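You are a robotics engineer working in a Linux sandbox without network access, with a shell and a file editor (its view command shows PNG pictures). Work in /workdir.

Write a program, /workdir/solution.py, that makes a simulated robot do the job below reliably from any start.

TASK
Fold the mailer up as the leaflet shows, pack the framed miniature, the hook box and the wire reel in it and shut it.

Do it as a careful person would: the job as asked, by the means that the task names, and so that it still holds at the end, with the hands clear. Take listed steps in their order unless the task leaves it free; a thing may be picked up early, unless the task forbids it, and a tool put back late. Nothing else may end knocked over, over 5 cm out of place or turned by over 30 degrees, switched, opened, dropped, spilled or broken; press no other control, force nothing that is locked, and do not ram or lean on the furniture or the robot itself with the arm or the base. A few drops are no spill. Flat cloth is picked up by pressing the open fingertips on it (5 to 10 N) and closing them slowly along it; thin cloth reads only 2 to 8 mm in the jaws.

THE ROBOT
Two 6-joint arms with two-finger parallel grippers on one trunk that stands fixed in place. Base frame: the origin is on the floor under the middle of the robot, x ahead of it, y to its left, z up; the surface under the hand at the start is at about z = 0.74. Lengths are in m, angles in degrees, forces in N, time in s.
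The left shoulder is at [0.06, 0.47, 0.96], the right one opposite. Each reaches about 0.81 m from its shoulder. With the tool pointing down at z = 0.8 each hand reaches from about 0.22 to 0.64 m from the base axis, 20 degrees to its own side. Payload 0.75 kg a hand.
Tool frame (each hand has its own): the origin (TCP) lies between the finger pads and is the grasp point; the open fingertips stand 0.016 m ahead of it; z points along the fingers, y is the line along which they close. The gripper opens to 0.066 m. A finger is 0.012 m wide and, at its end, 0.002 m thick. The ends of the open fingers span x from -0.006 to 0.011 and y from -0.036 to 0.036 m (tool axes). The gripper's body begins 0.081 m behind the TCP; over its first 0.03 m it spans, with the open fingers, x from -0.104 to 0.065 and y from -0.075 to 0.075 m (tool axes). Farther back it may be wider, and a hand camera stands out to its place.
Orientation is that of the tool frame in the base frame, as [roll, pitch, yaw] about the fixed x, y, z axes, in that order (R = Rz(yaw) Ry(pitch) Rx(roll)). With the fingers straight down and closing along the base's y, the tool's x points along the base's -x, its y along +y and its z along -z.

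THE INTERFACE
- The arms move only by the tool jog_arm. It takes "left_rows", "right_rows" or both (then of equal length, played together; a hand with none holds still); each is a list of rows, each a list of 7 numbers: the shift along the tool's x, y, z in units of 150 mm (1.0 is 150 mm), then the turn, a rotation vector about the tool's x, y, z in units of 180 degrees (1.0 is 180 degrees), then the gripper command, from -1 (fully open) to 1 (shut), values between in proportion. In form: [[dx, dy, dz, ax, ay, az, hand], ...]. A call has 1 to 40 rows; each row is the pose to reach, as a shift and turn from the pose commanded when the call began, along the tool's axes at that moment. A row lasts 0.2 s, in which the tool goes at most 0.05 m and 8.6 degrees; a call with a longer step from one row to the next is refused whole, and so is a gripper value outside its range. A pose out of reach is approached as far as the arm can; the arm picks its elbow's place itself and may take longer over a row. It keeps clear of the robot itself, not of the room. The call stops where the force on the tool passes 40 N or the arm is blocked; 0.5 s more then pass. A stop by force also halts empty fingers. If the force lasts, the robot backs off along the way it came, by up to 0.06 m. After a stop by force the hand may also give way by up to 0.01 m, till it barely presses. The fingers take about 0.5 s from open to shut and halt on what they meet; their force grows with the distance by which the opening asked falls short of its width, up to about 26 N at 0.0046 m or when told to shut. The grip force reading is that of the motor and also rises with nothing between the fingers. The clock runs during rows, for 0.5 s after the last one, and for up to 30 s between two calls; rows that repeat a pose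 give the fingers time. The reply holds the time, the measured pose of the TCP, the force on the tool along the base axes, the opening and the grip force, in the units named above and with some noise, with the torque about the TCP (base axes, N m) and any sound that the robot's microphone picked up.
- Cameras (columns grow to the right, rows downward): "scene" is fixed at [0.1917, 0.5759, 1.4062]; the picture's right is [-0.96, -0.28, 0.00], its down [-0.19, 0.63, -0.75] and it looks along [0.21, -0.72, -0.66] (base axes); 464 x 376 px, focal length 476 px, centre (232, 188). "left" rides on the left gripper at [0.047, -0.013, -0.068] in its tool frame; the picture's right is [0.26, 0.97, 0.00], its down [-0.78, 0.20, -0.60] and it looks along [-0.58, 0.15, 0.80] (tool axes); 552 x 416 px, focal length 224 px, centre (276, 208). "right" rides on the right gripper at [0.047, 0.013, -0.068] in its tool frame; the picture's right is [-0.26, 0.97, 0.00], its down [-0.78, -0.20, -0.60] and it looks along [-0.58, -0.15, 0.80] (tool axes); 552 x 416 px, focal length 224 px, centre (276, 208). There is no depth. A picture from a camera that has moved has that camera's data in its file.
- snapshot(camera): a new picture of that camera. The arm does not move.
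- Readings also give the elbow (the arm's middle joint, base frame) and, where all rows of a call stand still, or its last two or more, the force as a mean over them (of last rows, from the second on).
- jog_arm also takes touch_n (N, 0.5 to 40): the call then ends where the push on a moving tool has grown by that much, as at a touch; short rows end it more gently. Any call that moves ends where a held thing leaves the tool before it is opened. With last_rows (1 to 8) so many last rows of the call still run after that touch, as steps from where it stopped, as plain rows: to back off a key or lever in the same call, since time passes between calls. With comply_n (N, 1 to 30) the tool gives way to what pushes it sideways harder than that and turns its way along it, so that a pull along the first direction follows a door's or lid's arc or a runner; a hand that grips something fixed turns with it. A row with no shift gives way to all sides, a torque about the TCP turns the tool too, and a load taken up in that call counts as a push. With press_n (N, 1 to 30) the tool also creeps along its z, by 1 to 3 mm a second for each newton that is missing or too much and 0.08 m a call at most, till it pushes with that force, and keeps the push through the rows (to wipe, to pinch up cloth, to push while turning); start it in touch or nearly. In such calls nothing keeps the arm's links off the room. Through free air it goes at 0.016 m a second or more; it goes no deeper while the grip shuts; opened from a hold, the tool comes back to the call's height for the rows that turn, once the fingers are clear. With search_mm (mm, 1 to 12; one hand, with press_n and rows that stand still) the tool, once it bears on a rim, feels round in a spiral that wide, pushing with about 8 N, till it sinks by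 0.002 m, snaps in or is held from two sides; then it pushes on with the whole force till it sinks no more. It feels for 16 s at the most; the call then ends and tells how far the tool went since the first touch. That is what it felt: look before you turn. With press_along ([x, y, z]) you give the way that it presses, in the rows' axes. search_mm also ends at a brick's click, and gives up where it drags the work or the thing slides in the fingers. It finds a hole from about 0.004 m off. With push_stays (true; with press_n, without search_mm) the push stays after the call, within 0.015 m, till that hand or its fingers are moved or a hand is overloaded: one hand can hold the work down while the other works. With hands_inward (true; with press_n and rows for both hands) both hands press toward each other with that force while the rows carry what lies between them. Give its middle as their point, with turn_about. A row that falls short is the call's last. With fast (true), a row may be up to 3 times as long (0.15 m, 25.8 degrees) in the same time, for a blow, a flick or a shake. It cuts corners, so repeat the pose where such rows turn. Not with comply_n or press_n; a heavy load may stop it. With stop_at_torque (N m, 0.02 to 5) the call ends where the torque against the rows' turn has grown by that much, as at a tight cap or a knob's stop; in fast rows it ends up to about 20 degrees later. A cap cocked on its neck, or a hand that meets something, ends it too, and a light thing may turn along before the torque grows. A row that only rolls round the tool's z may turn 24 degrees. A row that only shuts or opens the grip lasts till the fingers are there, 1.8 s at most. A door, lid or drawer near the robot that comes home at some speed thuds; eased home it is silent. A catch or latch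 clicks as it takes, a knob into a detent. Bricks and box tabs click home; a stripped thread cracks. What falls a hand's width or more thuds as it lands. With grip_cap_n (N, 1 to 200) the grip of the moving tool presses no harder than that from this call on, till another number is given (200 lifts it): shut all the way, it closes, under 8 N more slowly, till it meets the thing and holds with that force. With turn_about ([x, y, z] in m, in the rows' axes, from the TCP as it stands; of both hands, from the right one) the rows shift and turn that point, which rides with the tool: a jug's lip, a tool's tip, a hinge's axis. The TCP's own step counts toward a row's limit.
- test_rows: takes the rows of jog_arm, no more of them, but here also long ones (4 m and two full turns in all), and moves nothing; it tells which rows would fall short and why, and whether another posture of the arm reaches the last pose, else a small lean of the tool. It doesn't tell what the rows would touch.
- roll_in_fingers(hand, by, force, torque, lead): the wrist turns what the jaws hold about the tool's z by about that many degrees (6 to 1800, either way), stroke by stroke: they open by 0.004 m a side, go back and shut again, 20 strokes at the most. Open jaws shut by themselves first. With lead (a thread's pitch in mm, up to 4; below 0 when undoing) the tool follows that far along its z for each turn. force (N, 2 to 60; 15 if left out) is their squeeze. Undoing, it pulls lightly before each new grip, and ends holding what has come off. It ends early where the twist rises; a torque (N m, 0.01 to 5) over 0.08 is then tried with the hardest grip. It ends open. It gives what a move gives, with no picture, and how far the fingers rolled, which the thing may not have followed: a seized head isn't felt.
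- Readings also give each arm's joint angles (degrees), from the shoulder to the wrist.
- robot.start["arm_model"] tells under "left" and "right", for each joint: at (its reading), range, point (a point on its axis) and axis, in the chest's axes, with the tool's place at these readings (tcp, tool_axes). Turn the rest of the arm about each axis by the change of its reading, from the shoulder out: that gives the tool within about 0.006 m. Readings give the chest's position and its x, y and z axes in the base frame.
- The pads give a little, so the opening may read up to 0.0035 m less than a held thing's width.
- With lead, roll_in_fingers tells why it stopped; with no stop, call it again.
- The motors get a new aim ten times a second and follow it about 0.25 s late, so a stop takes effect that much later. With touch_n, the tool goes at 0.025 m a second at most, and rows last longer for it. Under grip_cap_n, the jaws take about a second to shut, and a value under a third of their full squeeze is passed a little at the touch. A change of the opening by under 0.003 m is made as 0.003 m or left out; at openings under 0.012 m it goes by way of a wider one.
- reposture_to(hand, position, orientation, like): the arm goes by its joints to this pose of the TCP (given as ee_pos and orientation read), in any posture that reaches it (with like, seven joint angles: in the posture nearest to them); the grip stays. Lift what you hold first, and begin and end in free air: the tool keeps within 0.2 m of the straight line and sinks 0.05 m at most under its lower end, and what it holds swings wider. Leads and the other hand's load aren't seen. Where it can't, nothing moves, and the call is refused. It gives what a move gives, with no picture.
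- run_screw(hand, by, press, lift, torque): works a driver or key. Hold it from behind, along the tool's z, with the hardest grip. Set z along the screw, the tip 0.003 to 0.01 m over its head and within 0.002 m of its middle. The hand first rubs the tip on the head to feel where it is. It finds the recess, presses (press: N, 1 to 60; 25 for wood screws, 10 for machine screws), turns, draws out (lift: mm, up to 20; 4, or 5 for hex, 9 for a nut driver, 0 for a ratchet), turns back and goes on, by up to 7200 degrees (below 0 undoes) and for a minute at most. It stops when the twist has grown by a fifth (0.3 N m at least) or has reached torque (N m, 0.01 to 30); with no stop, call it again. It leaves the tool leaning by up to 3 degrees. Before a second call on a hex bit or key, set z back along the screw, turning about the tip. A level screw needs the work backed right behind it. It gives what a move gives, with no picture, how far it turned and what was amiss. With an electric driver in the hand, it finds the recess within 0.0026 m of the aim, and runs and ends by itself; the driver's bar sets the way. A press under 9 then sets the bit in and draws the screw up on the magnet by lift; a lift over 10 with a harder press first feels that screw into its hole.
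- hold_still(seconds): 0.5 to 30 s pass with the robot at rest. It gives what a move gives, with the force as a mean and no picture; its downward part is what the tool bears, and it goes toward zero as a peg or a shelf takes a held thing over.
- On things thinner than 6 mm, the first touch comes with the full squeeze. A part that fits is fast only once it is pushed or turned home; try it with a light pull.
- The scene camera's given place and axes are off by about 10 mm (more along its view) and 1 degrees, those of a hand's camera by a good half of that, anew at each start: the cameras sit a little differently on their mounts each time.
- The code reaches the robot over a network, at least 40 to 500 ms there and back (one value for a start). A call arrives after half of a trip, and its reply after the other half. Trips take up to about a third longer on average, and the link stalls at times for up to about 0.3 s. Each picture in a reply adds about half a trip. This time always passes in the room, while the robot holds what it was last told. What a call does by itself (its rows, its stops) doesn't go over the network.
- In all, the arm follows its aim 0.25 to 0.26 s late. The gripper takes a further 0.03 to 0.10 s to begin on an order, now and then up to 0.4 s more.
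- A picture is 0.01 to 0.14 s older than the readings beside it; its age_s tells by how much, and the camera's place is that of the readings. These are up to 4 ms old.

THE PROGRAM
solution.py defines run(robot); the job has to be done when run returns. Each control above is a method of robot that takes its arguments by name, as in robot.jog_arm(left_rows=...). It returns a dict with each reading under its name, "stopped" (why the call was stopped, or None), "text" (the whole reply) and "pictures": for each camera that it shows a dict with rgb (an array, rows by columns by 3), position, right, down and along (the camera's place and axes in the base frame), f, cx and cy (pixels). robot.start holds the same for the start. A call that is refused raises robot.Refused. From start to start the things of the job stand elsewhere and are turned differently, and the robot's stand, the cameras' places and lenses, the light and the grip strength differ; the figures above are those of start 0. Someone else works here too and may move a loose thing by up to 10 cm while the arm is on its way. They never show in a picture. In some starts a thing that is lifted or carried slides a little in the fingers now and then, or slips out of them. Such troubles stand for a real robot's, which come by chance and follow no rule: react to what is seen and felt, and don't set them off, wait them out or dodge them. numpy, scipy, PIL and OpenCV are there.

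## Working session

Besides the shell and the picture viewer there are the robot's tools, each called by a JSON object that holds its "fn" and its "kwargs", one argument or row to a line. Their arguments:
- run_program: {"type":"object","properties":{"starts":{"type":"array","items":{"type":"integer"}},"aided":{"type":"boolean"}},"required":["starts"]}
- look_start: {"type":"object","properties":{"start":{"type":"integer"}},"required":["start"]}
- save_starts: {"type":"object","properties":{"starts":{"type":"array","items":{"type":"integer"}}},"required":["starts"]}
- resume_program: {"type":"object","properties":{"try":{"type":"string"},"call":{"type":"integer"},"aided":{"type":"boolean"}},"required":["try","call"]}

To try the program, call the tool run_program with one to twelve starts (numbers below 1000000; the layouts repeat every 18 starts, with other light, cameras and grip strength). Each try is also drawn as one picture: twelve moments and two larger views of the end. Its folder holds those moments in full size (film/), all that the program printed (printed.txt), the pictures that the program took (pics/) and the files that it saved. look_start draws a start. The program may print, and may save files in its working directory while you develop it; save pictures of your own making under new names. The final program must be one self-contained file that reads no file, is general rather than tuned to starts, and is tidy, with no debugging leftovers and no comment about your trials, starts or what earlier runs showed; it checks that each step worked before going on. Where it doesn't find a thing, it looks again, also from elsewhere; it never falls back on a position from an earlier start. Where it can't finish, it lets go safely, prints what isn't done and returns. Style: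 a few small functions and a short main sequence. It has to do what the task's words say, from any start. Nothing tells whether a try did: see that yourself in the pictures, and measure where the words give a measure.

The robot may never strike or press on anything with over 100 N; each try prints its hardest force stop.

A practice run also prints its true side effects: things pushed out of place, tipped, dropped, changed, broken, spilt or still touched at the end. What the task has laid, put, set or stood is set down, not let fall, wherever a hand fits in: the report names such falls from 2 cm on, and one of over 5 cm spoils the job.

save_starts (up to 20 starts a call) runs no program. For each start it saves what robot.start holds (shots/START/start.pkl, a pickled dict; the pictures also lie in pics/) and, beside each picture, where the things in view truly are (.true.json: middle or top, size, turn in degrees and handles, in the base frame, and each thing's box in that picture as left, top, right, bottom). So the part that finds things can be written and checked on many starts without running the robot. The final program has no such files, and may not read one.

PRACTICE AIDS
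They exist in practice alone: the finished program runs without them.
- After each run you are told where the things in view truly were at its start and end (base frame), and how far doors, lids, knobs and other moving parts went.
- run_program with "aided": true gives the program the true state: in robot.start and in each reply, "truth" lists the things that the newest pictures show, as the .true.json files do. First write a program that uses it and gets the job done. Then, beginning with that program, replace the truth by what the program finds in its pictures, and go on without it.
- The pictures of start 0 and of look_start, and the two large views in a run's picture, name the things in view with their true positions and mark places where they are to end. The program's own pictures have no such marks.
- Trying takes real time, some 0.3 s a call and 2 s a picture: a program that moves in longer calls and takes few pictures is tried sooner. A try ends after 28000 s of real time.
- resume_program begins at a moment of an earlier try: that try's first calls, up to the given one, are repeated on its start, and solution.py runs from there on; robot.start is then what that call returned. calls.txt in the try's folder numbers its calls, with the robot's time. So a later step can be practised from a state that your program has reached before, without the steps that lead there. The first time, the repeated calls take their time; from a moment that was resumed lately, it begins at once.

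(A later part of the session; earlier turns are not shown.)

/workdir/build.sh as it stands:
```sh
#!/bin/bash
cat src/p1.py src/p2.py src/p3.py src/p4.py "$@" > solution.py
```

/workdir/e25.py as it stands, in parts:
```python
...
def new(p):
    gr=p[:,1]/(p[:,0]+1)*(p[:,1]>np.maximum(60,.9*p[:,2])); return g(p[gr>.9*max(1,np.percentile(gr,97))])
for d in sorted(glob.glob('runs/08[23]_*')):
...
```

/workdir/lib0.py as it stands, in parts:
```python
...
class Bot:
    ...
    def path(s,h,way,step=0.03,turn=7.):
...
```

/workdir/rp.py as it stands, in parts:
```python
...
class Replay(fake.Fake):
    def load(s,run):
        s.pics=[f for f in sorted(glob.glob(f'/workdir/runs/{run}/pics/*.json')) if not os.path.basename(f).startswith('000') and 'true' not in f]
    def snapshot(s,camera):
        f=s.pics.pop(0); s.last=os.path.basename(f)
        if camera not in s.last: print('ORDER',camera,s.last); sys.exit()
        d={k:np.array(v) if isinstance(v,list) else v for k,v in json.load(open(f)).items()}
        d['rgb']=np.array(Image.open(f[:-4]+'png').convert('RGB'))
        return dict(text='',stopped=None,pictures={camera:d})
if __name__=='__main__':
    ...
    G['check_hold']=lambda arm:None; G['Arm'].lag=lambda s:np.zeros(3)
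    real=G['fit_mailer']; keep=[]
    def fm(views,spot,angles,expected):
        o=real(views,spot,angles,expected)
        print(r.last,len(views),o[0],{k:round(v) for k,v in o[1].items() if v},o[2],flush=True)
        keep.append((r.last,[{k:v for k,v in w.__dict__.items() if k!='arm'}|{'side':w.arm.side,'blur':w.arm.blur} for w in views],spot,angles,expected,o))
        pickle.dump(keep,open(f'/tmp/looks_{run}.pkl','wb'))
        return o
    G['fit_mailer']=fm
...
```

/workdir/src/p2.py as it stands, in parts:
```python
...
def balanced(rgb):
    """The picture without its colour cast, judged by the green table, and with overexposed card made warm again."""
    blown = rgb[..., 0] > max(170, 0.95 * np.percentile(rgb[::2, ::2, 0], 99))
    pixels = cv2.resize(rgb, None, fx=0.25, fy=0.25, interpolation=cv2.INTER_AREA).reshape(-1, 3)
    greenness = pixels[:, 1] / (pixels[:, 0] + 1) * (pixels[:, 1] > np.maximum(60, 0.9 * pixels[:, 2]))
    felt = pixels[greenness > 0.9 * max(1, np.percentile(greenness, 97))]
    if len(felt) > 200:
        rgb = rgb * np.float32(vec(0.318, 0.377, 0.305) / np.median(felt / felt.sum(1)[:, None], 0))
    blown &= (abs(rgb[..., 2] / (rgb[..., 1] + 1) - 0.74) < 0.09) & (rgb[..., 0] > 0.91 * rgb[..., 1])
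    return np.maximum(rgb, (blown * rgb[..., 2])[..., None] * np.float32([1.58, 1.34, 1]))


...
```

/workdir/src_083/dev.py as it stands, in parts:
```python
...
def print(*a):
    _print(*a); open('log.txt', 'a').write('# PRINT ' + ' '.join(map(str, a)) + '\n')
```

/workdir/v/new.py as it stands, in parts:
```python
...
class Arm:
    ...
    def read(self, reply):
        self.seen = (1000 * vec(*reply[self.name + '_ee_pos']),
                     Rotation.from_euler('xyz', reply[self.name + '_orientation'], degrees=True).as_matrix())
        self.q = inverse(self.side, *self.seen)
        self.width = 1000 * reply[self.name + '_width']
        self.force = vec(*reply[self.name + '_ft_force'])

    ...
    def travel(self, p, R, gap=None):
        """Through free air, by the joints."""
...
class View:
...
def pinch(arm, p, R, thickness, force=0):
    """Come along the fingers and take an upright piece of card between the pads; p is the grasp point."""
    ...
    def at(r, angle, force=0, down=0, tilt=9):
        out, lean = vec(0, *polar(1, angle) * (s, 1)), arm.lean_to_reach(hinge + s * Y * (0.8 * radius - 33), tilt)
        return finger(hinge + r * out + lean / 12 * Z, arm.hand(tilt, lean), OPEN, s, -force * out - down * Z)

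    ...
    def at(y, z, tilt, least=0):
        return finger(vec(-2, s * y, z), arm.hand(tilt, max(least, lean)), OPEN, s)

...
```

```bash
cd /workdir && python3 - <<'P'
p=open('src/p2.py').read()
old=p[p.index("    pixels = cv2.resize(rgb, None, fx=0.25"):p.index("    if len(felt) > 200:")]
new="""    pixels = cv2.resize(rgb, None, fx=0.25, fy=0.25, interpolation=cv2.INTER_AREA).reshape(-1, 3)
    red, green, blue = pixels.T
    greenness = green / (red + 1) * ((green > 60) & (green > 0.9 * blue) & (red < 230))
    felt = pixels[greenness > 0.9 * max(1, np.percentile(greenness, 97))]
"""
open('src/p2.py','w').write(p.replace(old,new))
r=open('rp.py').read()
old=r[r.index("        f=s.pics.pop(0)"):r.index("        d={k:")]
new="""        p,R=s.at(camera); eye=p+R@s.mount[camera][0]; al=R@s.mount[camera][1][:,2]
        ok=[i for i,f in enumerate(s.pics[:4]) if camera in f and np.linalg.norm(json.load(open(f))['position']-eye)<.045 and al@json.load(open(f))['along']>.97]
        if not ok: print('ORDER',camera,os.path.basename(s.pics[0])); sys.exit()
        f=s.pics[ok[0]]; s.pics=s.pics[ok[0]+1:]; s.last=os.path.basename(f)
"""
r=r.replace(old,new).replace("        return dict(text='',stopped=None,pictures={camera:d})","        if os.environ.get('CAST'): d['rgb']=np.uint8(np.minimum(255,d['rgb']*np.array(eval(os.environ['CAST']))))\n        return dict(text='',stopped=None,pictures={camera:d})")
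r=r.replace("    real=G['fit_mailer']; keep=[]","""    def pinch(arm,p,R,t,force=0): arm.travel(p,R,0)
    G['pinch']=pinch; G['holds']=lambda a,n:True
    rc=G['Job'].call
    def call(s,*a,**k): o=rc(s,*a,**k); s.heard='click'; return o
    G['Job'].call=call
    real=G['fit_mailer']; keep=[]""")
r=r.replace("        pickle.dump(keep,open(f'/tmp/looks_{run}.pkl','wb'))\n","").replace("        keep.append(","        0 and keep.append(")
r=r.replace("{k:round(v) for k,v in o[1].items() if v}","{k:round(o[1][k]) for k in expected}")
open('rp.py','w').write(r)
P
cat src/p1.py src/p2.py src/p3.py src/p4.py > v/new.py
sed -i 's/\*(p\[:,1\]>np.maximum(60,.9\*p\[:,2\]))/*(p[:,1]>np.maximum(60,.9*p[:,2]))*(p[:,0]<230)/' e25.py
(python3 e25.py | awk '{print $(NF-4), $(NF-1), $(NF-10)}' | sort | tail -4) & python3 rp.py 083_start1014 v/new.py 2>&1 | cut -c1-200; wait
```

```text
ORDER left 024_left.json
0.026 0.026 0.002
0.027 0.029 0.002
0.030 0.030 0.002
0.033 0.033 0.003
```

```bash
cd /workdir && sed -i "s/        if not ok: print/        s.k=getattr(s,'k',0)+1; ok=[0] if s.k<=36 else ok\n        if not ok: print/" rp.py && (python3 rp.py 082_start1004 v/new.py > /tmp/a.txt 2>&1 &  python3 rp.py 083_start1014 v/new.py 2>&1 | cut -c1-200; wait; cut -c1-160 /tmp/a.txt)
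```

```text
141_right.json 1 [344.5 -57.8 -28.7] {} 150
147_left.json 1 [344.7 -57.8 -28.8] {} 167
167_left.json 1 [344.6 -58.7 -29.1] {'left back ear': 92} 184
172_left.json 1 [345.2 -59.1 -29.1] {} 223
178_right.json 1 [344.  -58.5 -28.7] {} 127
197_right.json 1 [344.5 -56.7 -28.2] {'right back ear': 92} 151
202_left.json 1 [345.9 -57.5 -28.6] {} 227
207_right.json 1 [345.5 -57.2 -28.4] {} 147
223_right.json 1 [344.3 -56.9 -28.7] {'back': 33} 117
233_right.json 1 [345.  -57.  -28.8] {} 132
246_left.json 1 [365.4 -58.4 -24. ] {} 202
ORDER right 248_right.json
142_right.json 1 [ 413.5 -101.   -39.6] {} 133
154_right.json 1 [340.5 -29.5  23.8] {} 16
154_right.json 1 [367.2 -28.7 -32.2] {} 172
159_left.json 1 [368.6 -27.5 -32.1] {} 120
179_left.json 1 [367.1 -28.  -33.2] {'left back ear': 92} 169
184_left.json 1 [368.1 -28.8 -32.8] {} 173
189_right.json 1 [371.6 -28.1 -33.2] {} 86
189_right.json 1 [371.6 -28.1 -33.2] {} 86
193_right.json 2 [369.7 -28.7 -32.8] {} 270
216_right.json 1 [374.  -23.3 -32.2] {'right back ear': 7} 92
216_right.json 1 [370.7 -25.2 -31.4] {'right back ear': 6} 72
219_right.json 2 [371.6 -24.8 -31.7] {'right back ear': 9} 252
242_right.json 1 [374.6 -23.  -32. ] {'right back ear': 20} 96
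242_right.json 1 [374.6 -23.  -32. ] {'right back ear': 20} 96
246_right.json 2 [371.8 -24.1 -31.4] {'right back ear': 23} 268
258_right.json 1 [371.7 -24.4 -31.5] {'right back ear': 92} 108
263_left.json 1 [370.1 -25.7 -31.4] {} 195
268_right.json 1 [372.5 -24.7 -31.7] {} 132
283_right.json 1 [369.8 -24.6 -31.4] {'back': 34} 106
287_right.json 1 [370.2 -24.7 -31.5] {} 123
300_left.json 1 [366.3 -16.3  -0.4] {} 134
302_right.json 1 [365.6 -16.6  -0.2] {} 169
326_right.json 1 [367.1 -17.   -0.4] {'front': 30} 157
328_left.json 1 [368.  -16.9  -0.3] {} 138
334_right.json 1 [368.2 -17.5  -0.3] {} 152
349_right.json 1 [365.5 -18.2  -1.3] {'back': 46} 149
353_left.json 1 [366.7 -18.5  -1.3] {} 141
358_right.json 1 [366.5 -19.2  -1.2] {} 122
373_right.json 2 [367.7 -19.1  -1.3] {'front': 84, 'left front ear': -4, 'right front ear': -4} 395
377_right.json 1 [367.7 -18.6  -1.3] {} 175
391_right.json 1 [367.5 -17.9  -1.3] {'right inner wall': -1, 'right wall top': -1} 185
405_right.json 1 [368.1 -16.8  -1.5] {'right inner wall': 21, 'right wall top': 1} 162
409_right.json 1 [367.9 -17.1  -1.4] {} 202
414_left.json 1 [369.4 -15.3  -1.8] {} 197
428_left.json 1 [369.  -16.2  -1.8] {'left inner wall': 21, 'left wall top': 2} 157
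432_left.json 1 [368.9 -16.5  -1.8] {} 204
440_right.json 1 [369.  -16.8  -1.8] {} 154
452_right.json 2 [369.8 -15.3  -1.3] {'right front ear': 92} 369
462_right.json 1 [367.8 -17.9  -1.2] {} 183
469_left.json 1 [367.8 -19.2  -1.4] {} 151
482_left.json 2 [368.9 -20.9  -2.4] {'left front ear': 92} 367
492_right.json 1 [371.  -20.3  -2.2] {'back': 43} 227
500_left.json 1 [368.3 -21.   -3.4] {} 223
510_left.json 1 [368.1 -21.3  -3.5] {'left outer wall': 39, 'left wall top': 11, 'left inner wall': 36} 212
520_left.json 1 [366.5 -20.6  -3. ] {'left outer wall': 49, 'left wall top': 51, 'left inner wall': 39} 157
549_left.json 1 [369.7 -20.6  -4.1] {'left outer wall': 88, 'left wall top': 80, 'left inner wall': 99} 195
556_left.json 1 [373.3 -19.6  -4.3] {} 212
563_right.json 1 [374.3 -20.   -4.2] {} 230
572_right.json 1 [374.3 -18.4  -4.1] {'right outer wall': 40, 'right wall top': 1, 'right inner wall': 45} 232
583_right.json 1 [373.8 -18.   -4.1] {'right outer wall': 52, 'right wall top': 52, 'right inner wall': 39} 199
605_right.json 1 [373.2 -17.1  -4.2] {'right outer wall': 90, 'right wall top': 80, 'right inner wall': 99} 202
612_left.json 1 [372.9 -19.5  -4.5] {} 212
625_left.json 1 [372.9 -19.9  -4.5] {} 210
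639_left.json 1 [372.5 -19.6  -4.5] {} 232
661_right.json 1 [373.2 -20.7  -4.7] {} 215
684_right.json 1 [373.2 -20.9  -4.6] {} 208
707_left.json 1 [372.8 -19.8  -4.6] {} 238
717_left.json 1 [372.5 -19.8  -4.6] {} 237
724_right.json 1 [372.9 -19.4  -4.8] {} 197
747_right.json 3 [373.  -19.1  -4.4] {'tuck': 73, 'lid': 3} 543
751_right.json 1 [372.6 -18.9  -4.5] {} 197
774_right.json 3 [374.1 -13.9  -5.9] {'right wing': 40, 'lid': 4} 548
778_right.json 1 [374.2 -14.1  -5.5] {} 203
797_right.json 3 [376.6 -13.4  -4.2] {'right wing': 102, 'lid': 4} 578
806_right.json 1 [376.7 -16.1  -4.4] {} 229
813_left.json 1 [378.7 -13.1  -4.6] {} 209
836_left.json 3 [378.8 -16.2  -3.5] {'left wing': 41, 'lid': 1} 591
840_left.json 1 [378.7 -16.2  -3.8] {} 198
860_left.json 3 [380.2 -17.   -4.5] {'left wing': 99, 'lid': 1} 595
869_right.json 1 [380.1 -16.7  -4.5] {} 212
882_left.json 1 [368.4 -14.9  -0.5] {} 167
887_right.json 1 [368.6 -15.3  -0.3] {} 221
905_right.json 3 [367.9 -15.5  -0.4] {'lid': 38} 492
909_right.json 1 [368.1 -15.6  -0.4] {} 194
929_right.json 3 [368.4 -15.8  -0. ] {'lid': 85, 'tuck': 89} 602
The mailer is folded, packed and shut.
```

```bash
cd /workdir && sed -i "s/    real=G\['fit_mailer'\]; keep=\[\]/    if os.environ.get('SPOT'): G['better_spot']=lambda *a:np.array(eval(os.environ['SPOT']))\n    real=G['fit_mailer']; keep=[]/" rp.py && (CAST="(1.18,1,.87)" python3 rp.py 082_start1001 v/new.py > /tmp/a.txt 2>&1 &  SPOT="(365,-58,-24.)" python3 rp.py 083_start1014 v/new.py 2>&1 | tail -12 | cut -c1-200; wait; echo; grep -v "{} [12][0-9][0-9]" /tmp/a.txt | cut -c1-160)
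```

```text
328_right.json 2 [368.6 -59.9 -24.4] {'front': 82, 'left front ear': -3, 'right front ear': -1} 378
333_right.json 1 [369.1 -59.9 -24.6] {} 176
348_right.json 1 [370.1 -58.6 -24.9] {'right inner wall': 21, 'right wall top': 2} 164
352_right.json 1 [369.4 -58.5 -24.8] {} 214
357_left.json 1 [369.  -58.5 -24.7] {} 240
371_left.json 1 [369.  -59.4 -24.8] {'left inner wall': 15, 'left wall top': 3} 242
375_left.json 1 [369.6 -59.5 -24.8] {} 290
383_right.json 1 [369.6 -58.4 -24.5] {} 193
395_right.json 2 [372.3 -57.  -22.8] {'right front ear': 92} 374
407_right.json 1 [372.1 -57.  -23. ] {} 175
440_left.json 1 [373.8 -58.9 -24. ] {} 278
ORDER left 447_right.json

166_left.json 1 [377.8  39.9 -11.3] {'left back ear': 92} 144
196_right.json 1 [379.1  40.7 -10.1] {'right back ear': 92} 190
222_right.json 1 [377.7  38.3 -11.5] {'back': 33} 155
266_right.json 1 [370.6 -19.6  -0.9] {'front': 33} 171
288_right.json 1 [369.1 -21.7  -1.6] {'back': 47} 149
311_right.json 2 [370.9 -23.   -1.6] {'front': 83, 'left front ear': 0, 'right front ear': -1} 396
329_right.json 1 [371.2 -23.1  -1.3] {'right inner wall': 21, 'right wall top': 1} 207
353_left.json 1 [371.4 -24.5  -1.4] {'left inner wall': 18, 'left wall top': 2} 223
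377_right.json 2 [369.4 -21.7  -1.5] {'right front ear': 92} 312
407_left.json 2 [372.9 -25.7  -1.8] {'left front ear': 92} 381
417_right.json 1 [373.8 -25.   -1.9] {'back': 43} 232
435_left.json 1 [372.2 -27.   -3.2] {'left outer wall': 39, 'left wall top': 3, 'left inner wall': 44} 225
446_left.json 1 [371.2 -26.   -2.8] {'left outer wall': 52, 'left wall top': 47, 'left inner wall': 42} 169
469_left.json 1 [374.1 -27.   -3.9] {'left outer wall': 90, 'left wall top': 80, 'left inner wall': 99} 184
493_right.json 1 [376.8 -23.8  -3.6] {'right outer wall': 37, 'right wall top': -1, 'right inner wall': 49} 228
504_right.json 1 [375.9 -24.7  -3.6] {'right outer wall': 49, 'right wall top': 55, 'right inner wall': 38} 197
526_right.json 1 [375.  -25.2  -3.7] {'right outer wall': 91, 'right wall top': 80, 'right inner wall': 99} 190
642_right.json 3 [374.3 -25.4  -4. ] {'tuck': 71, 'lid': 4} 593
668_right.json 3 [373.9 -24.1  -4.3] {'right wing': 44, 'lid': 5} 553
693_right.json 3 [374.6 -23.4  -4. ] {'right wing': 102, 'lid': 4} 593
732_left.json 3 [377.9 -26.   -3.4] {'left wing': 42, 'lid': 1} 557
756_left.json 3 [378.4 -26.3  -3.8] {'left wing': 87, 'lid': 1} 568
788_right.json 3 [378.4 -26.3  -4.2] {'lid': 35} 589
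812_right.json 3 [378.6 -26.5  -3.9] {'lid': 84, 'tuck': 90} 715
The mailer is folded, packed and shut.
```

```bash
cd /workdir && ./build.sh && cp solution.py v/final_084.py && cp -r src src_084 && diff v/final_082.py solution.py; python3 -m pyflakes solution.py 2>&1 | head; awk 'length>132' solution.py | wc -l
```

```text
179a180
>         self.clear_view = True  # where the open fingers leave the picture free, at half size
399c400,402
<     felt = pixels[(pixels[:, 1] > 1.05 * pixels[:, ::2].max(1)) & (pixels[:, 1] > 60)]
---
>     red, green, blue = pixels.T
>     greenness = green / (red + 1) * ((green > 60) & (green > 0.9 * blue) & (red < 230))
>     felt = pixels[greenness > 0.9 * max(1, np.percentile(greenness, 97))]
462c465
<         votes = cv2.resize(votes, None, fx=0.5, fy=0.5, interpolation=cv2.INTER_AREA)
---
>         votes = cv2.resize(votes, None, fx=0.5, fy=0.5, interpolation=cv2.INTER_AREA) * self.arm.clear_view
662,663c665,666
< def find_fingertips(views):
<     """The pixels of FINGERTIP_CORNERS: the dark fingers are all that the pictures have in common."""
---
> def find_fingers(views):
>     """A mask of each open finger, at four times the pictures' size: the dark fingers are all that these have in common."""
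671a675,680
>     return [np.uint8(labels == np.bincount(labels[800:1520, columns].ravel())[1:].argmax() + 1)
>             for columns in (np.s_[:480], np.s_[-480:])]
> 
> 
> def find_fingertips(masks):
>     """The pixels of FINGERTIP_CORNERS."""
673,675c682,683
<     for side, columns in ((1, np.s_[:480]), (-1, np.s_[-480:])):
<         finger_mask = np.uint8(labels == np.bincount(labels[800:1520, columns].ravel())[1:].argmax() + 1)
<         contour = max(cv2.findContours(finger_mask, cv2.RETR_EXTERNAL, cv2.CHAIN_APPROX_NONE)[0], key=len)
---
>     for side, mask in zip((1, -1), masks):
>         contour = max(cv2.findContours(mask, cv2.RETR_EXTERNAL, cv2.CHAIN_APPROX_NONE)[0], key=len)
1461c1469,1470
<         tips[arm] = find_fingertips(own)
---
>         masks = find_fingers(own)
>         tips[arm], arm.clear_view = find_fingertips(masks), cv2.dilate(sum(masks)[4::8, 4::8], np.ones((3, 3))) == 0
python3.13: No module named pyflakes
0
```

{"fn": "run_program", "kwargs": {
  "starts": [1014,1050,1051,1052,1053,1054,1055,1056,1057,1058,1059,1060]
}}

```text
start 1014: the program ran to its end; ended at 1586 s after 770 calls; force stops 0; side effects: none; picture: runs/086_start1014/film.png
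truly, at the start (base frame, m): mailer middle [0.343, -0.057, 0.741], turned -118.0 degrees; framed miniature middle [0.51, 0.313, 0.748], turned 76.0 degrees; mailer inside top [0.347, -0.059, 0.743], turned -118.0 degrees; hook box middle [0.515, -0.392, 0.748], turned 169.0 degrees; wire reel middle [0.599, -0.282, 0.748], turned -99.0 degrees; mailer right back ear middle [0.358, -0.206, 0.741], turned to 0.0 degrees (shut 90.0, open 0.0); mailer right lid wing middle [0.437, -0.239, 0.741], turned to 0.0 degrees (shut 90.0, open 0.0); mailer right outer wall middle [0.279, -0.176, 0.741], turned to -0.0 degrees (shut 90.0, open 0.0); mailer right wall top middle [0.262, -0.206, 0.741], turned to 0.0 degrees (shut 90.0, open 0.0); mailer front wall middle [0.268, -0.016, 0.741], turned to -0.0 degrees (shut 90.0, open 0.0); mailer right inner wall middle [0.246, -0.236, 0.741], turned to 0.0 degrees (shut 90.0, open 0.0); mailer left front ear middle [0.328, 0.092, 0.741], turned to -0.0 degrees (shut 90.0, open 0.0); mailer back wall middle [0.419, -0.098, 0.741], turned to -0.0 degrees (shut 90.0, open 0.0); mailer left outer wall middle [0.408, 0.062, 0.741], turned to -0.0 degrees (shut 90.0, open 0.0); mailer lid middle [0.492, -0.138, 0.741], turned to -0.0 degrees (shut 90.0, open 0.0); mailer left wall top middle [0.424, 0.092, 0.741], turned to 0.0 degrees (shut 90.0, open 0.0)
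truly, at the end (base frame, m): mailer middle [0.367, -0.017, 0.741], turned -90.0 degrees; framed miniature middle [0.369, 0.017, 0.751], turned 1.0 degrees; mailer inside top [0.371, -0.017, 0.743], turned -90.0 degrees; hook box middle [0.4, -0.05, 0.751], turned -91.0 degrees; wire reel middle [0.353, -0.056, 0.751], turned -95.0 degrees; mailer right wall top middle [0.366, -0.117, 0.805], turned to 79.4 degrees (shut 90.0, open 0.0); mailer left wall top middle [0.368, 0.084, 0.805], turned to 78.9 degrees (shut 90.0, open 0.0); mailer right outer wall middle [0.366, -0.12, 0.773], turned to 89.7 degrees (shut 90.0, open 0.0); mailer right inner wall middle [0.366, -0.113, 0.775], turned to 99.8 degrees (shut 90.0, open 0.0); mailer left outer wall middle [0.368, 0.087, 0.773], turned to 89.7 degrees (shut 90.0, open 0.0); mailer right lid wing middle [0.367, -0.105, 0.779], turned to 98.0 degrees (shut 90.0, open 0.0); mailer left inner wall middle [0.368, 0.08, 0.775], turned to 100.3 degrees (shut 90.0, open 0.0); mailer left lid wing middle [0.369, 0.073, 0.779], turned to 96.0 degrees (shut 90.0, open 0.0); mailer right back ear middle [0.396, -0.117, 0.771], turned to 89.5 degrees (shut 90.0, open 0.0); mailer lid middle [0.367, -0.017, 0.802], turned to 91.4 degrees (shut 90.0, open 0.0); mailer front wall middle [0.313, -0.016, 0.773], turned to 89.3 degrees (shut 90.0, open 0.0)
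truly, parts that move: mailer right back ear turns from 90 (shut) to 0 (open) degrees: 0 at the start, 0 to 156.3 on the way, 89.5 at the end; mailer right lid wing turns from 90 (shut) to 0 (open) degrees: 0 at the start, 0 to 166.7 on the way, 98 at the end; mailer right outer wall turns from 90 (shut) to 0 (open) degrees: -0 at the start, -0.1 to 90.5 on the way, 89.7 at the end; mailer right wall top turns from 90 (shut) to 0 (open) degrees: 0 at the start, -0.1 to 90.6 on the way, 79.4 at the end; mailer front wall turns from 90 (shut) to 0 (open) degrees: -0 at the start, -0 to 142.1 on the way, 89.3 at the end; mailer right inner wall turns from 90 (shut) to 0 (open) degrees: 0 at the start, -0.1 to 111 on the way, 99.8 at the end; mailer left front ear turns from 90 (shut) to 0 (open) degrees: -0 at the start, -14.8 to 155.2 on the way, 89.6 at the end; mailer back wall turns from 90 (shut) to 0 (open) degrees: -0 at the start, -0 to 92.5 on the way, 91.1 at the end
The mailer is folded, packed and shut.

start 1050: the program ran to its end; ended at 1836 s after 847 calls; force stops 0; side effects: none; picture: runs/086_start1050/film.png
truly, at the start (base frame, m): mailer middle [0.343, -0.057, 0.741], turned -118.0 degrees; framed miniature middle [0.51, 0.313, 0.748], turned 76.0 degrees; mailer inside top [0.347, -0.059, 0.743], turned -118.0 degrees; hook box middle [0.515, -0.392, 0.748], turned 169.0 degrees; wire reel middle [0.599, -0.282, 0.748], turned -99.0 degrees; mailer left front ear middle [0.328, 0.092, 0.741], turned to -0.0 degrees (shut 90.0, open 0.0); mailer left outer wall middle [0.408, 0.062, 0.741], turned to -0.0 degrees (shut 90.0, open 0.0); mailer left wall top middle [0.424, 0.092, 0.741], turned to 0.0 degrees (shut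 90.0, open 0.0); mailer left inner wall middle [0.441, 0.122, 0.741], turned to 0.0 degrees (shut 90.0, open 0.0); mailer front wall middle [0.268, -0.016, 0.741], turned to -0.0 degrees (shut 90.0, open 0.0); mailer right back ear middle [0.358, -0.206, 0.741], turned to 0.0 degrees (shut 90.0, open 0.0); mailer right lid wing middle [0.437, -0.239, 0.741], turned to 0.0 degrees (shut 90.0, open 0.0); mailer left back ear middle [0.476, 0.012, 0.741], turned to 0.0 degrees (shut 90.0, open 0.0); mailer right wall top middle [0.262, -0.206, 0.741], turned to 0.0 degrees (shut 90.0, open 0.0); mailer right outer wall middle [0.279, -0.176, 0.741], turned to -0.0 degrees (shut 90.0, open 0.0); mailer right inner wall middle [0.246, -0.236, 0.741], turned to 0.0 degrees (shut 90.0, open 0.0)
truly, at the end (base frame, m): mailer middle [0.367, -0.016, 0.741], turned -90.0 degrees; framed miniature middle [0.373, 0.019, 0.751], turned -1.0 degrees; mailer inside top [0.371, -0.016, 0.743], turned -90.0 degrees; hook box middle [0.398, -0.053, 0.751], turned -91.0 degrees; wire reel middle [0.351, -0.057, 0.751], turned -98.0 degrees; mailer right wall top middle [0.367, -0.117, 0.805], turned to 80.0 degrees (shut 90.0, open 0.0); mailer left wall top middle [0.368, 0.084, 0.805], turned to 85.0 degrees (shut 90.0, open 0.0); mailer right outer wall middle [0.367, -0.12, 0.773], turned to 89.6 degrees (shut 90.0, open 0.0); mailer left outer wall middle [0.368, 0.087, 0.773], turned to 89.6 degrees (shut 90.0, open 0.0); mailer right inner wall middle [0.367, -0.113, 0.775], turned to 99.2 degrees (shut 90.0, open 0.0); mailer right lid wing middle [0.368, -0.106, 0.779], turned to 96.5 degrees (shut 90.0, open 0.0); mailer left inner wall middle [0.368, 0.08, 0.774], turned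 to 94.3 degrees (shut 90.0, open 0.0); mailer left lid wing middle [0.369, 0.073, 0.779], turned to 96.3 degrees (shut 90.0, open 0.0); mailer right back ear middle [0.396, -0.117, 0.771], turned to 89.5 degrees (shut 90.0, open 0.0); mailer lid middle [0.368, -0.016, 0.802], turned to 91.5 degrees (shut 90.0, open 0.0); mailer front wall middle [0.313, -0.016, 0.773], turned to 89.3 degrees (shut 90.0, open 0.0)
truly, parts that move: mailer left front ear turns from 90 (shut) to 0 (open) degrees: -0 at the start, -14.5 to 149.8 on the way, 89.5 at the end; mailer left outer wall turns from 90 (shut) to 0 (open) degrees: -0 at the start, -0.1 to 90.9 on the way, 89.6 at the end; mailer left wall top turns from 90 (shut) to 0 (open) degrees: 0 at the start, -0.1 to 88 on the way, 85 at the end; mailer left inner wall turns from 90 (shut) to 0 (open) degrees: 0 at the start, -0.2 to 107 on the way, 94.3 at the end; mailer front wall turns from 90 (shut) to 0 (open) degrees: -0 at the start, -0 to 141.9 on the way, 89.3 at the end; mailer right back ear turns from 90 (shut) to 0 (open) degrees: 0 at the start, 0 to 157.5 on the way, 89.5 at the end; mailer right lid wing turns from 90 (shut) to 0 (open) degrees: 0 at the start, 0 to 163.9 on the way, 96.5 at the end; mailer left back ear turns from 90 (shut) to 0 (open) degrees: 0 at the start, 0 to 155.3 on the way, 89.5 at the end
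the fingers came down on the hook box
The mailer is folded, packed and shut.

start 1051: the program ran to its end; ended at 1166 s after 577 calls; force stops 0; side effects: none; picture: runs/086_start1051/film.png
truly, at the start (base frame, m): mailer middle [0.305, -0.096, 0.741], turned -71.0 degrees; framed miniature middle [0.447, 0.354, 0.748], turned -100.0 degrees; mailer inside top [0.309, -0.095, 0.743], turned -71.0 degrees; hook box middle [0.393, -0.401, 0.748], turned 93.0 degrees; wire reel middle [0.541, -0.293, 0.748], turned 27.0 degrees; mailer left back ear middle [0.345, 0.048, 0.741], turned to 0.0 degrees (shut 90.0, open 0.0); mailer left lid wing middle [0.428, 0.068, 0.741], turned to 0.0 degrees (shut 90.0, open 0.0); mailer left outer wall middle [0.261, 0.032, 0.741], turned to -0.0 degrees (shut 90.0, open 0.0); mailer left wall top middle [0.25, 0.065, 0.741], turned to 0.0 degrees (shut 90.0, open 0.0); mailer back wall middle [0.386, -0.068, 0.741], turned to -0.0 degrees (shut 90.0, open 0.0); mailer left inner wall middle [0.239, 0.097, 0.741], turned to 0.0 degrees (shut 90.0, open 0.0); mailer right inner wall middle [0.371, -0.289, 0.741], turned to 0.0 degrees (shut 90.0, open 0.0); mailer right wall top middle [0.36, -0.257, 0.741], turned to 0.0 degrees (shut 90.0, open 0.0); mailer lid middle [0.465, -0.041, 0.741], turned to -0.0 degrees (shut 90.0, open 0.0); mailer right outer wall middle [0.348, -0.224, 0.741], turned to -0.0 degrees (shut 90.0, open 0.0); mailer right back ear middle [0.424, -0.186, 0.741], turned to 0.0 degrees (shut 90.0, open 0.0)
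truly, at the end (base frame, m): mailer middle [0.364, -0.013, 0.77], turned -96.0 degrees; framed miniature middle [0.447, 0.354, 0.748], turned -100.0 degrees; mailer inside top [0.368, -0.013, 0.77], turned -96.0 degrees; hook box middle [0.393, -0.401, 0.748], turned 93.0 degrees; wire reel middle [0.541, -0.293, 0.748], turned 27.0 degrees; mailer left front ear middle [0.361, 0.09, 0.82], turned to 85.0 degrees (shut 90.0, open 0.0); mailer left wall top middle [0.407, 0.125, 0.815], turned to 40.6 degrees (shut 90.0, open 0.0); mailer right inner wall middle [0.35, -0.214, 0.782], turned to 21.7 degrees (shut 90.0, open 0.0); mailer right front ear middle [0.34, -0.11, 0.82], turned to 92.5 degrees (shut 90.0, open 0.0); mailer left inner wall middle [0.41, 0.095, 0.826], turned to 68.8 degrees (shut 90.0, open 0.0); mailer right wall top middle [0.346, -0.182, 0.771], turned to 1.0 degrees (shut 90.0, open 0.0); mailer left outer wall middle [0.39, 0.108, 0.791], turned to 52.6 degrees (shut 90.0, open 0.0); mailer right outer wall middle [0.35, -0.147, 0.771], turned to 0.4 degrees (shut 90.0, open 0.0); mailer right back ear middle [0.424, -0.12, 0.771], turned to 88.4 degrees (shut 90.0, open 0.0); mailer front wall middle [0.328, -0.009, 0.829], turned to 76.8 degrees (shut 90.0, open 0.0); mailer left back ear middle [0.444, 0.081, 0.77], turned to 86.3 degrees (shut 90.0, open 0.0)
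truly, parts that move: mailer left back ear turns from 90 (shut) to 0 (open) degrees: 0 at the start, 0 to 158.5 on the way, 86.3 at the end; mailer left lid wing turns from 90 (shut) to 0 (open) degrees: 0 at the start, 0 to 0 on the way, -0 at the end; mailer left outer wall turns from 90 (shut) to 0 (open) degrees: -0 at the start, -0.1 to 93.9 on the way, 52.6 at the end; mailer left wall top turns from 90 (shut) to 0 (open) degrees: 0 at the start, -0.2 to 74.2 on the way, 40.6 at the end; mailer back wall turns from 90 (shut) to 0 (open) degrees: -0 at the start, -0 to 92.5 on the way, 42.8 at the end; mailer left inner wall turns from 90 (shut) to 0 (open) degrees: 0 at the start, -0.3 to 119.5 on the way, 68.8 at the end; mailer right inner wall turns from 90 (shut) to 0 (open) degrees: 0 at the start, -0.1 to 47.5 on the way, 21.7 at the end; mailer right wall top turns from 90 (shut) to 0 (open) degrees: 0 at the start, -0.1 to 9.3 on the way, 1 at the end
the left outer wall panel is not bent far enough
the mailer is not in sight
the mailer is not in sight
Not done: roll the side walls over, slide the box within reach, pack the things, fold the lid wings and the tuck flap, shut the lid

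start 1052: the program ran to its end; ended at 1767 s after 796 calls; force stops 0; side effects: none; picture: runs/086_start1052/film.png
truly, at the start (base frame, m): mailer middle [0.345, -0.097, 0.741], turned -72.0 degrees; framed miniature middle [0.51, 0.212, 0.748], turned -38.0 degrees; mailer inside top [0.349, -0.096, 0.743], turned -72.0 degrees; hook box middle [0.369, -0.446, 0.748], turned 32.0 degrees; wire reel middle [0.526, -0.281, 0.748], turned 23.0 degrees; mailer left outer wall middle [0.303, 0.031, 0.741], turned to -0.0 degrees (shut 90.0, open 0.0); mailer left back ear middle [0.387, 0.047, 0.741], turned to 0.0 degrees (shut 90.0, open 0.0); mailer left wall top middle [0.292, 0.065, 0.741], turned to 0.0 degrees (shut 90.0, open 0.0); mailer left inner wall middle [0.282, 0.097, 0.741], turned to 0.0 degrees (shut 90.0, open 0.0); mailer back wall middle [0.427, -0.07, 0.741], turned to -0.0 degrees (shut 90.0, open 0.0); mailer left front ear middle [0.227, -0.005, 0.741], turned to -0.0 degrees (shut 90.0, open 0.0); mailer left lid wing middle [0.471, 0.066, 0.741], turned to 0.0 degrees (shut 90.0, open 0.0); mailer front wall middle [0.264, -0.123, 0.741], turned to 0.0 degrees (shut 90.0, open 0.0); mailer lid middle [0.506, -0.044, 0.741], turned to -0.0 degrees (shut 90.0, open 0.0); mailer right front ear middle [0.304, -0.241, 0.741], turned to -0.0 degrees (shut 90.0, open 0.0); mailer right outer wall middle [0.388, -0.225, 0.741], turned to -0.0 degrees (shut 90.0, open 0.0)
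truly, at the end (base frame, m): mailer middle [0.368, -0.012, 0.741], turned -89.0 degrees; framed miniature middle [0.373, 0.021, 0.751], turned -178.0 degrees; mailer inside top [0.372, -0.012, 0.743], turned -89.0 degrees; hook box middle [0.402, -0.048, 0.751], turned 91.0 degrees; wire reel middle [0.358, -0.054, 0.751], turned 23.0 degrees; mailer left wall top middle [0.366, 0.088, 0.805], turned to 85.8 degrees (shut 90.0, open 0.0); mailer right wall top middle [0.371, -0.112, 0.805], turned to 87.0 degrees (shut 90.0, open 0.0); mailer left outer wall middle [0.366, 0.092, 0.773], turned to 89.6 degrees (shut 90.0, open 0.0); mailer left inner wall middle [0.366, 0.085, 0.774], turned to 93.5 degrees (shut 90.0, open 0.0); mailer left lid wing middle [0.367, 0.077, 0.779], turned to 98.2 degrees (shut 90.0, open 0.0); mailer right outer wall middle [0.371, -0.115, 0.773], turned to 89.6 degrees (shut 90.0, open 0.0); mailer right inner wall middle [0.37, -0.108, 0.774], turned to 92.3 degrees (shut 90.0, open 0.0); mailer right lid wing middle [0.372, -0.101, 0.779], turned to 97.2 degrees (shut 90.0, open 0.0); mailer right back ear middle [0.4, -0.111, 0.771], turned to 89.5 degrees (shut 90.0, open 0.0); mailer lid middle [0.369, -0.012, 0.802], turned to 91.5 degrees (shut 90.0, open 0.0); mailer front wall middle [0.314, -0.013, 0.773], turned to 89.4 degrees (shut 90.0, open 0.0)
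truly, parts that move: mailer left outer wall turns from 90 (shut) to 0 (open) degrees: -0 at the start, -0 to 90.4 on the way, 89.6 at the end; mailer left back ear turns from 90 (shut) to 0 (open) degrees: 0 at the start, 0 to 154.3 on the way, 89.5 at the end; mailer left wall top turns from 90 (shut) to 0 (open) degrees: 0 at the start, -0.1 to 91.9 on the way, 85.8 at the end; mailer left inner wall turns from 90 (shut) to 0 (open) degrees: 0 at the start, -0.1 to 101.4 on the way, 93.5 at the end; mailer back wall turns from 90 (shut) to 0 (open) degrees: -0 at the start, -0 to 92.5 on the way, 91 at the end; mailer left front ear turns from 90 (shut) to 0 (open) degrees: -0 at the start, -14.3 to 151.4 on the way, 89.5 at the end; mailer left lid wing turns from 90 (shut) to 0 (open) degrees: 0 at the start, -1.4 to 166.5 on the way, 98.2 at the end; mailer front wall turns from 90 (shut) to 0 (open) degrees: 0 at the start, 0 to 141.8 on the way, 89.4 at the end
the left arm was stopped: stopped in row 7 (left hand): the held thing left the tool; the commanded pose is now the measured one
The mailer is folded, packed and shut.

start 1053: the program ran to its end; ended at 1506 s after 771 calls; force stops 0; side effects: none; picture: runs/086_start1053/film.png
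truly, at the start (base frame, m): mailer middle [0.323, -0.084, 0.741], turned -87.0 degrees; framed miniature middle [0.41, 0.23, 0.748], turned 173.0 degrees; mailer inside top [0.327, -0.084, 0.743], turned -87.0 degrees; hook box middle [0.586, -0.311, 0.748], turned 39.0 degrees; wire reel middle [0.5, -0.297, 0.748], turned -111.0 degrees; mailer left wall top middle [0.313, 0.086, 0.741], turned to 0.0 degrees (shut 90.0, open 0.0); mailer left outer wall middle [0.315, 0.051, 0.741], turned to -0.0 degrees (shut 90.0, open 0.0); mailer left inner wall middle [0.311, 0.12, 0.741], turned to 0.0 degrees (shut 90.0, open 0.0); mailer left back ear middle [0.4, 0.045, 0.741], turned to 0.0 degrees (shut 90.0, open 0.0); mailer left front ear middle [0.232, 0.035, 0.741], turned to -0.0 degrees (shut 90.0, open 0.0); mailer left lid wing middle [0.486, 0.041, 0.741], turned to 0.0 degrees (shut 90.0, open 0.0); mailer back wall middle [0.409, -0.079, 0.741], turned to -0.0 degrees (shut 90.0, open 0.0); mailer front wall middle [0.238, -0.089, 0.741], turned to 0.0 degrees (shut 90.0, open 0.0); mailer right inner wall middle [0.336, -0.288, 0.741], turned to 0.0 degrees (shut 90.0, open 0.0); mailer right wall top middle [0.334, -0.254, 0.741], turned to 0.0 degrees (shut 90.0, open 0.0); mailer lid middle [0.493, -0.074, 0.741], turned to -0.0 degrees (shut 90.0, open 0.0)
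truly, at the end (base frame, m): mailer middle [0.38, -0.011, 0.741], turned -89.0 degrees; framed miniature middle [0.386, 0.025, 0.751], turned -179.0 degrees; mailer inside top [0.384, -0.011, 0.743], turned -89.0 degrees; hook box middle [0.412, -0.046, 0.751], turned 91.0 degrees; wire reel middle [0.367, -0.05, 0.751], turned -110.0 degrees; mailer right wall top middle [0.381, -0.111, 0.805], turned to 80.9 degrees (shut 90.0, open 0.0); mailer left wall top middle [0.379, 0.089, 0.805], turned to 81.5 degrees (shut 90.0, open 0.0); mailer right outer wall middle [0.381, -0.114, 0.773], turned to 89.6 degrees (shut 90.0, open 0.0); mailer left outer wall middle [0.379, 0.093, 0.773], turned to 89.6 degrees (shut 90.0, open 0.0); mailer right inner wall middle [0.381, -0.107, 0.775], turned to 98.4 degrees (shut 90.0, open 0.0); mailer right lid wing middle [0.383, -0.1, 0.779], turned to 96.2 degrees (shut 90.0, open 0.0); mailer left inner wall middle [0.379, 0.086, 0.775], turned to 97.7 degrees (shut 90.0, open 0.0); mailer left lid wing middle [0.38, 0.078, 0.779], turned to 97.3 degrees (shut 90.0, open 0.0); mailer lid middle [0.381, -0.011, 0.802], turned to 91.5 degrees (shut 90.0, open 0.0); mailer front wall middle [0.326, -0.012, 0.773], turned to 89.3 degrees (shut 90.0, open 0.0); mailer tuck flap middle [0.329, -0.011, 0.772], turned to 88.1 degrees (shut 90.0, open 0.0)
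truly, parts that move: mailer left wall top turns from 90 (shut) to 0 (open) degrees: 0 at the start, -0.1 to 91.1 on the way, 81.5 at the end; mailer left outer wall turns from 90 (shut) to 0 (open) degrees: -0 at the start, -0.1 to 90.4 on the way, 89.6 at the end; mailer left inner wall turns from 90 (shut) to 0 (open) degrees: 0 at the start, 0 to 110.6 on the way, 97.7 at the end; mailer left back ear turns from 90 (shut) to 0 (open) degrees: 0 at the start, 0 to 156.3 on the way, 89.5 at the end; mailer left front ear turns from 90 (shut) to 0 (open) degrees: -0 at the start, -20 to 149.4 on the way, 89.5 at the end; mailer left lid wing turns from 90 (shut) to 0 (open) degrees: 0 at the start, -1.4 to 165.4 on the way, 97.3 at the end; mailer back wall turns from 90 (shut) to 0 (open) degrees: -0 at the start, -0 to 92.5 on the way, 91 at the end; mailer front wall turns from 90 (shut) to 0 (open) degrees: 0 at the start, 0 to 143.8 on the way, 89.3 at the end
The mailer is folded, packed and shut.

start 1054: the program ran to its end; ended at 1591 s after 775 calls; force stops 0; side effects: none; picture: runs/086_start1054/film.png
truly, at the start (base frame, m): mailer middle [0.311, -0.074, 0.741], turned -112.0 degrees; framed miniature middle [0.548, 0.225, 0.748], turned -102.0 degrees; mailer inside top [0.315, -0.076, 0.743], turned -112.0 degrees; hook box middle [0.452, -0.336, 0.748], turned -164.0 degrees; wire reel middle [0.354, -0.363, 0.748], turned -69.0 degrees; mailer left outer wall middle [0.361, 0.051, 0.741], turned to -0.0 degrees (shut 90.0, open 0.0); mailer left back ear middle [0.435, 0.01, 0.741], turned to 0.0 degrees (shut 90.0, open 0.0); mailer left wall top middle [0.374, 0.083, 0.741], turned to 0.0 degrees (shut 90.0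, open 0.0); mailer left front ear middle [0.279, 0.072, 0.741], turned to -0.0 degrees (shut 90.0, open 0.0); mailer back wall middle [0.391, -0.106, 0.741], turned to -0.0 degrees (shut 90.0, open 0.0); mailer left inner wall middle [0.387, 0.115, 0.741], turned to 0.0 degrees (shut 90.0, open 0.0); mailer front wall middle [0.232, -0.043, 0.741], turned to -0.0 degrees (shut 90.0, open 0.0); mailer left lid wing middle [0.511, -0.03, 0.741], turned to 0.0 degrees (shut 90.0, open 0.0); mailer lid middle [0.469, -0.137, 0.741], turned to -0.0 degrees (shut 90.0, open 0.0); mailer right outer wall middle [0.261, -0.2, 0.741], turned to -0.0 degrees (shut 90.0, open 0.0); mailer right back ear middle [0.343, -0.22, 0.741], turned to 0.0 degrees (shut 90.0, open 0.0)
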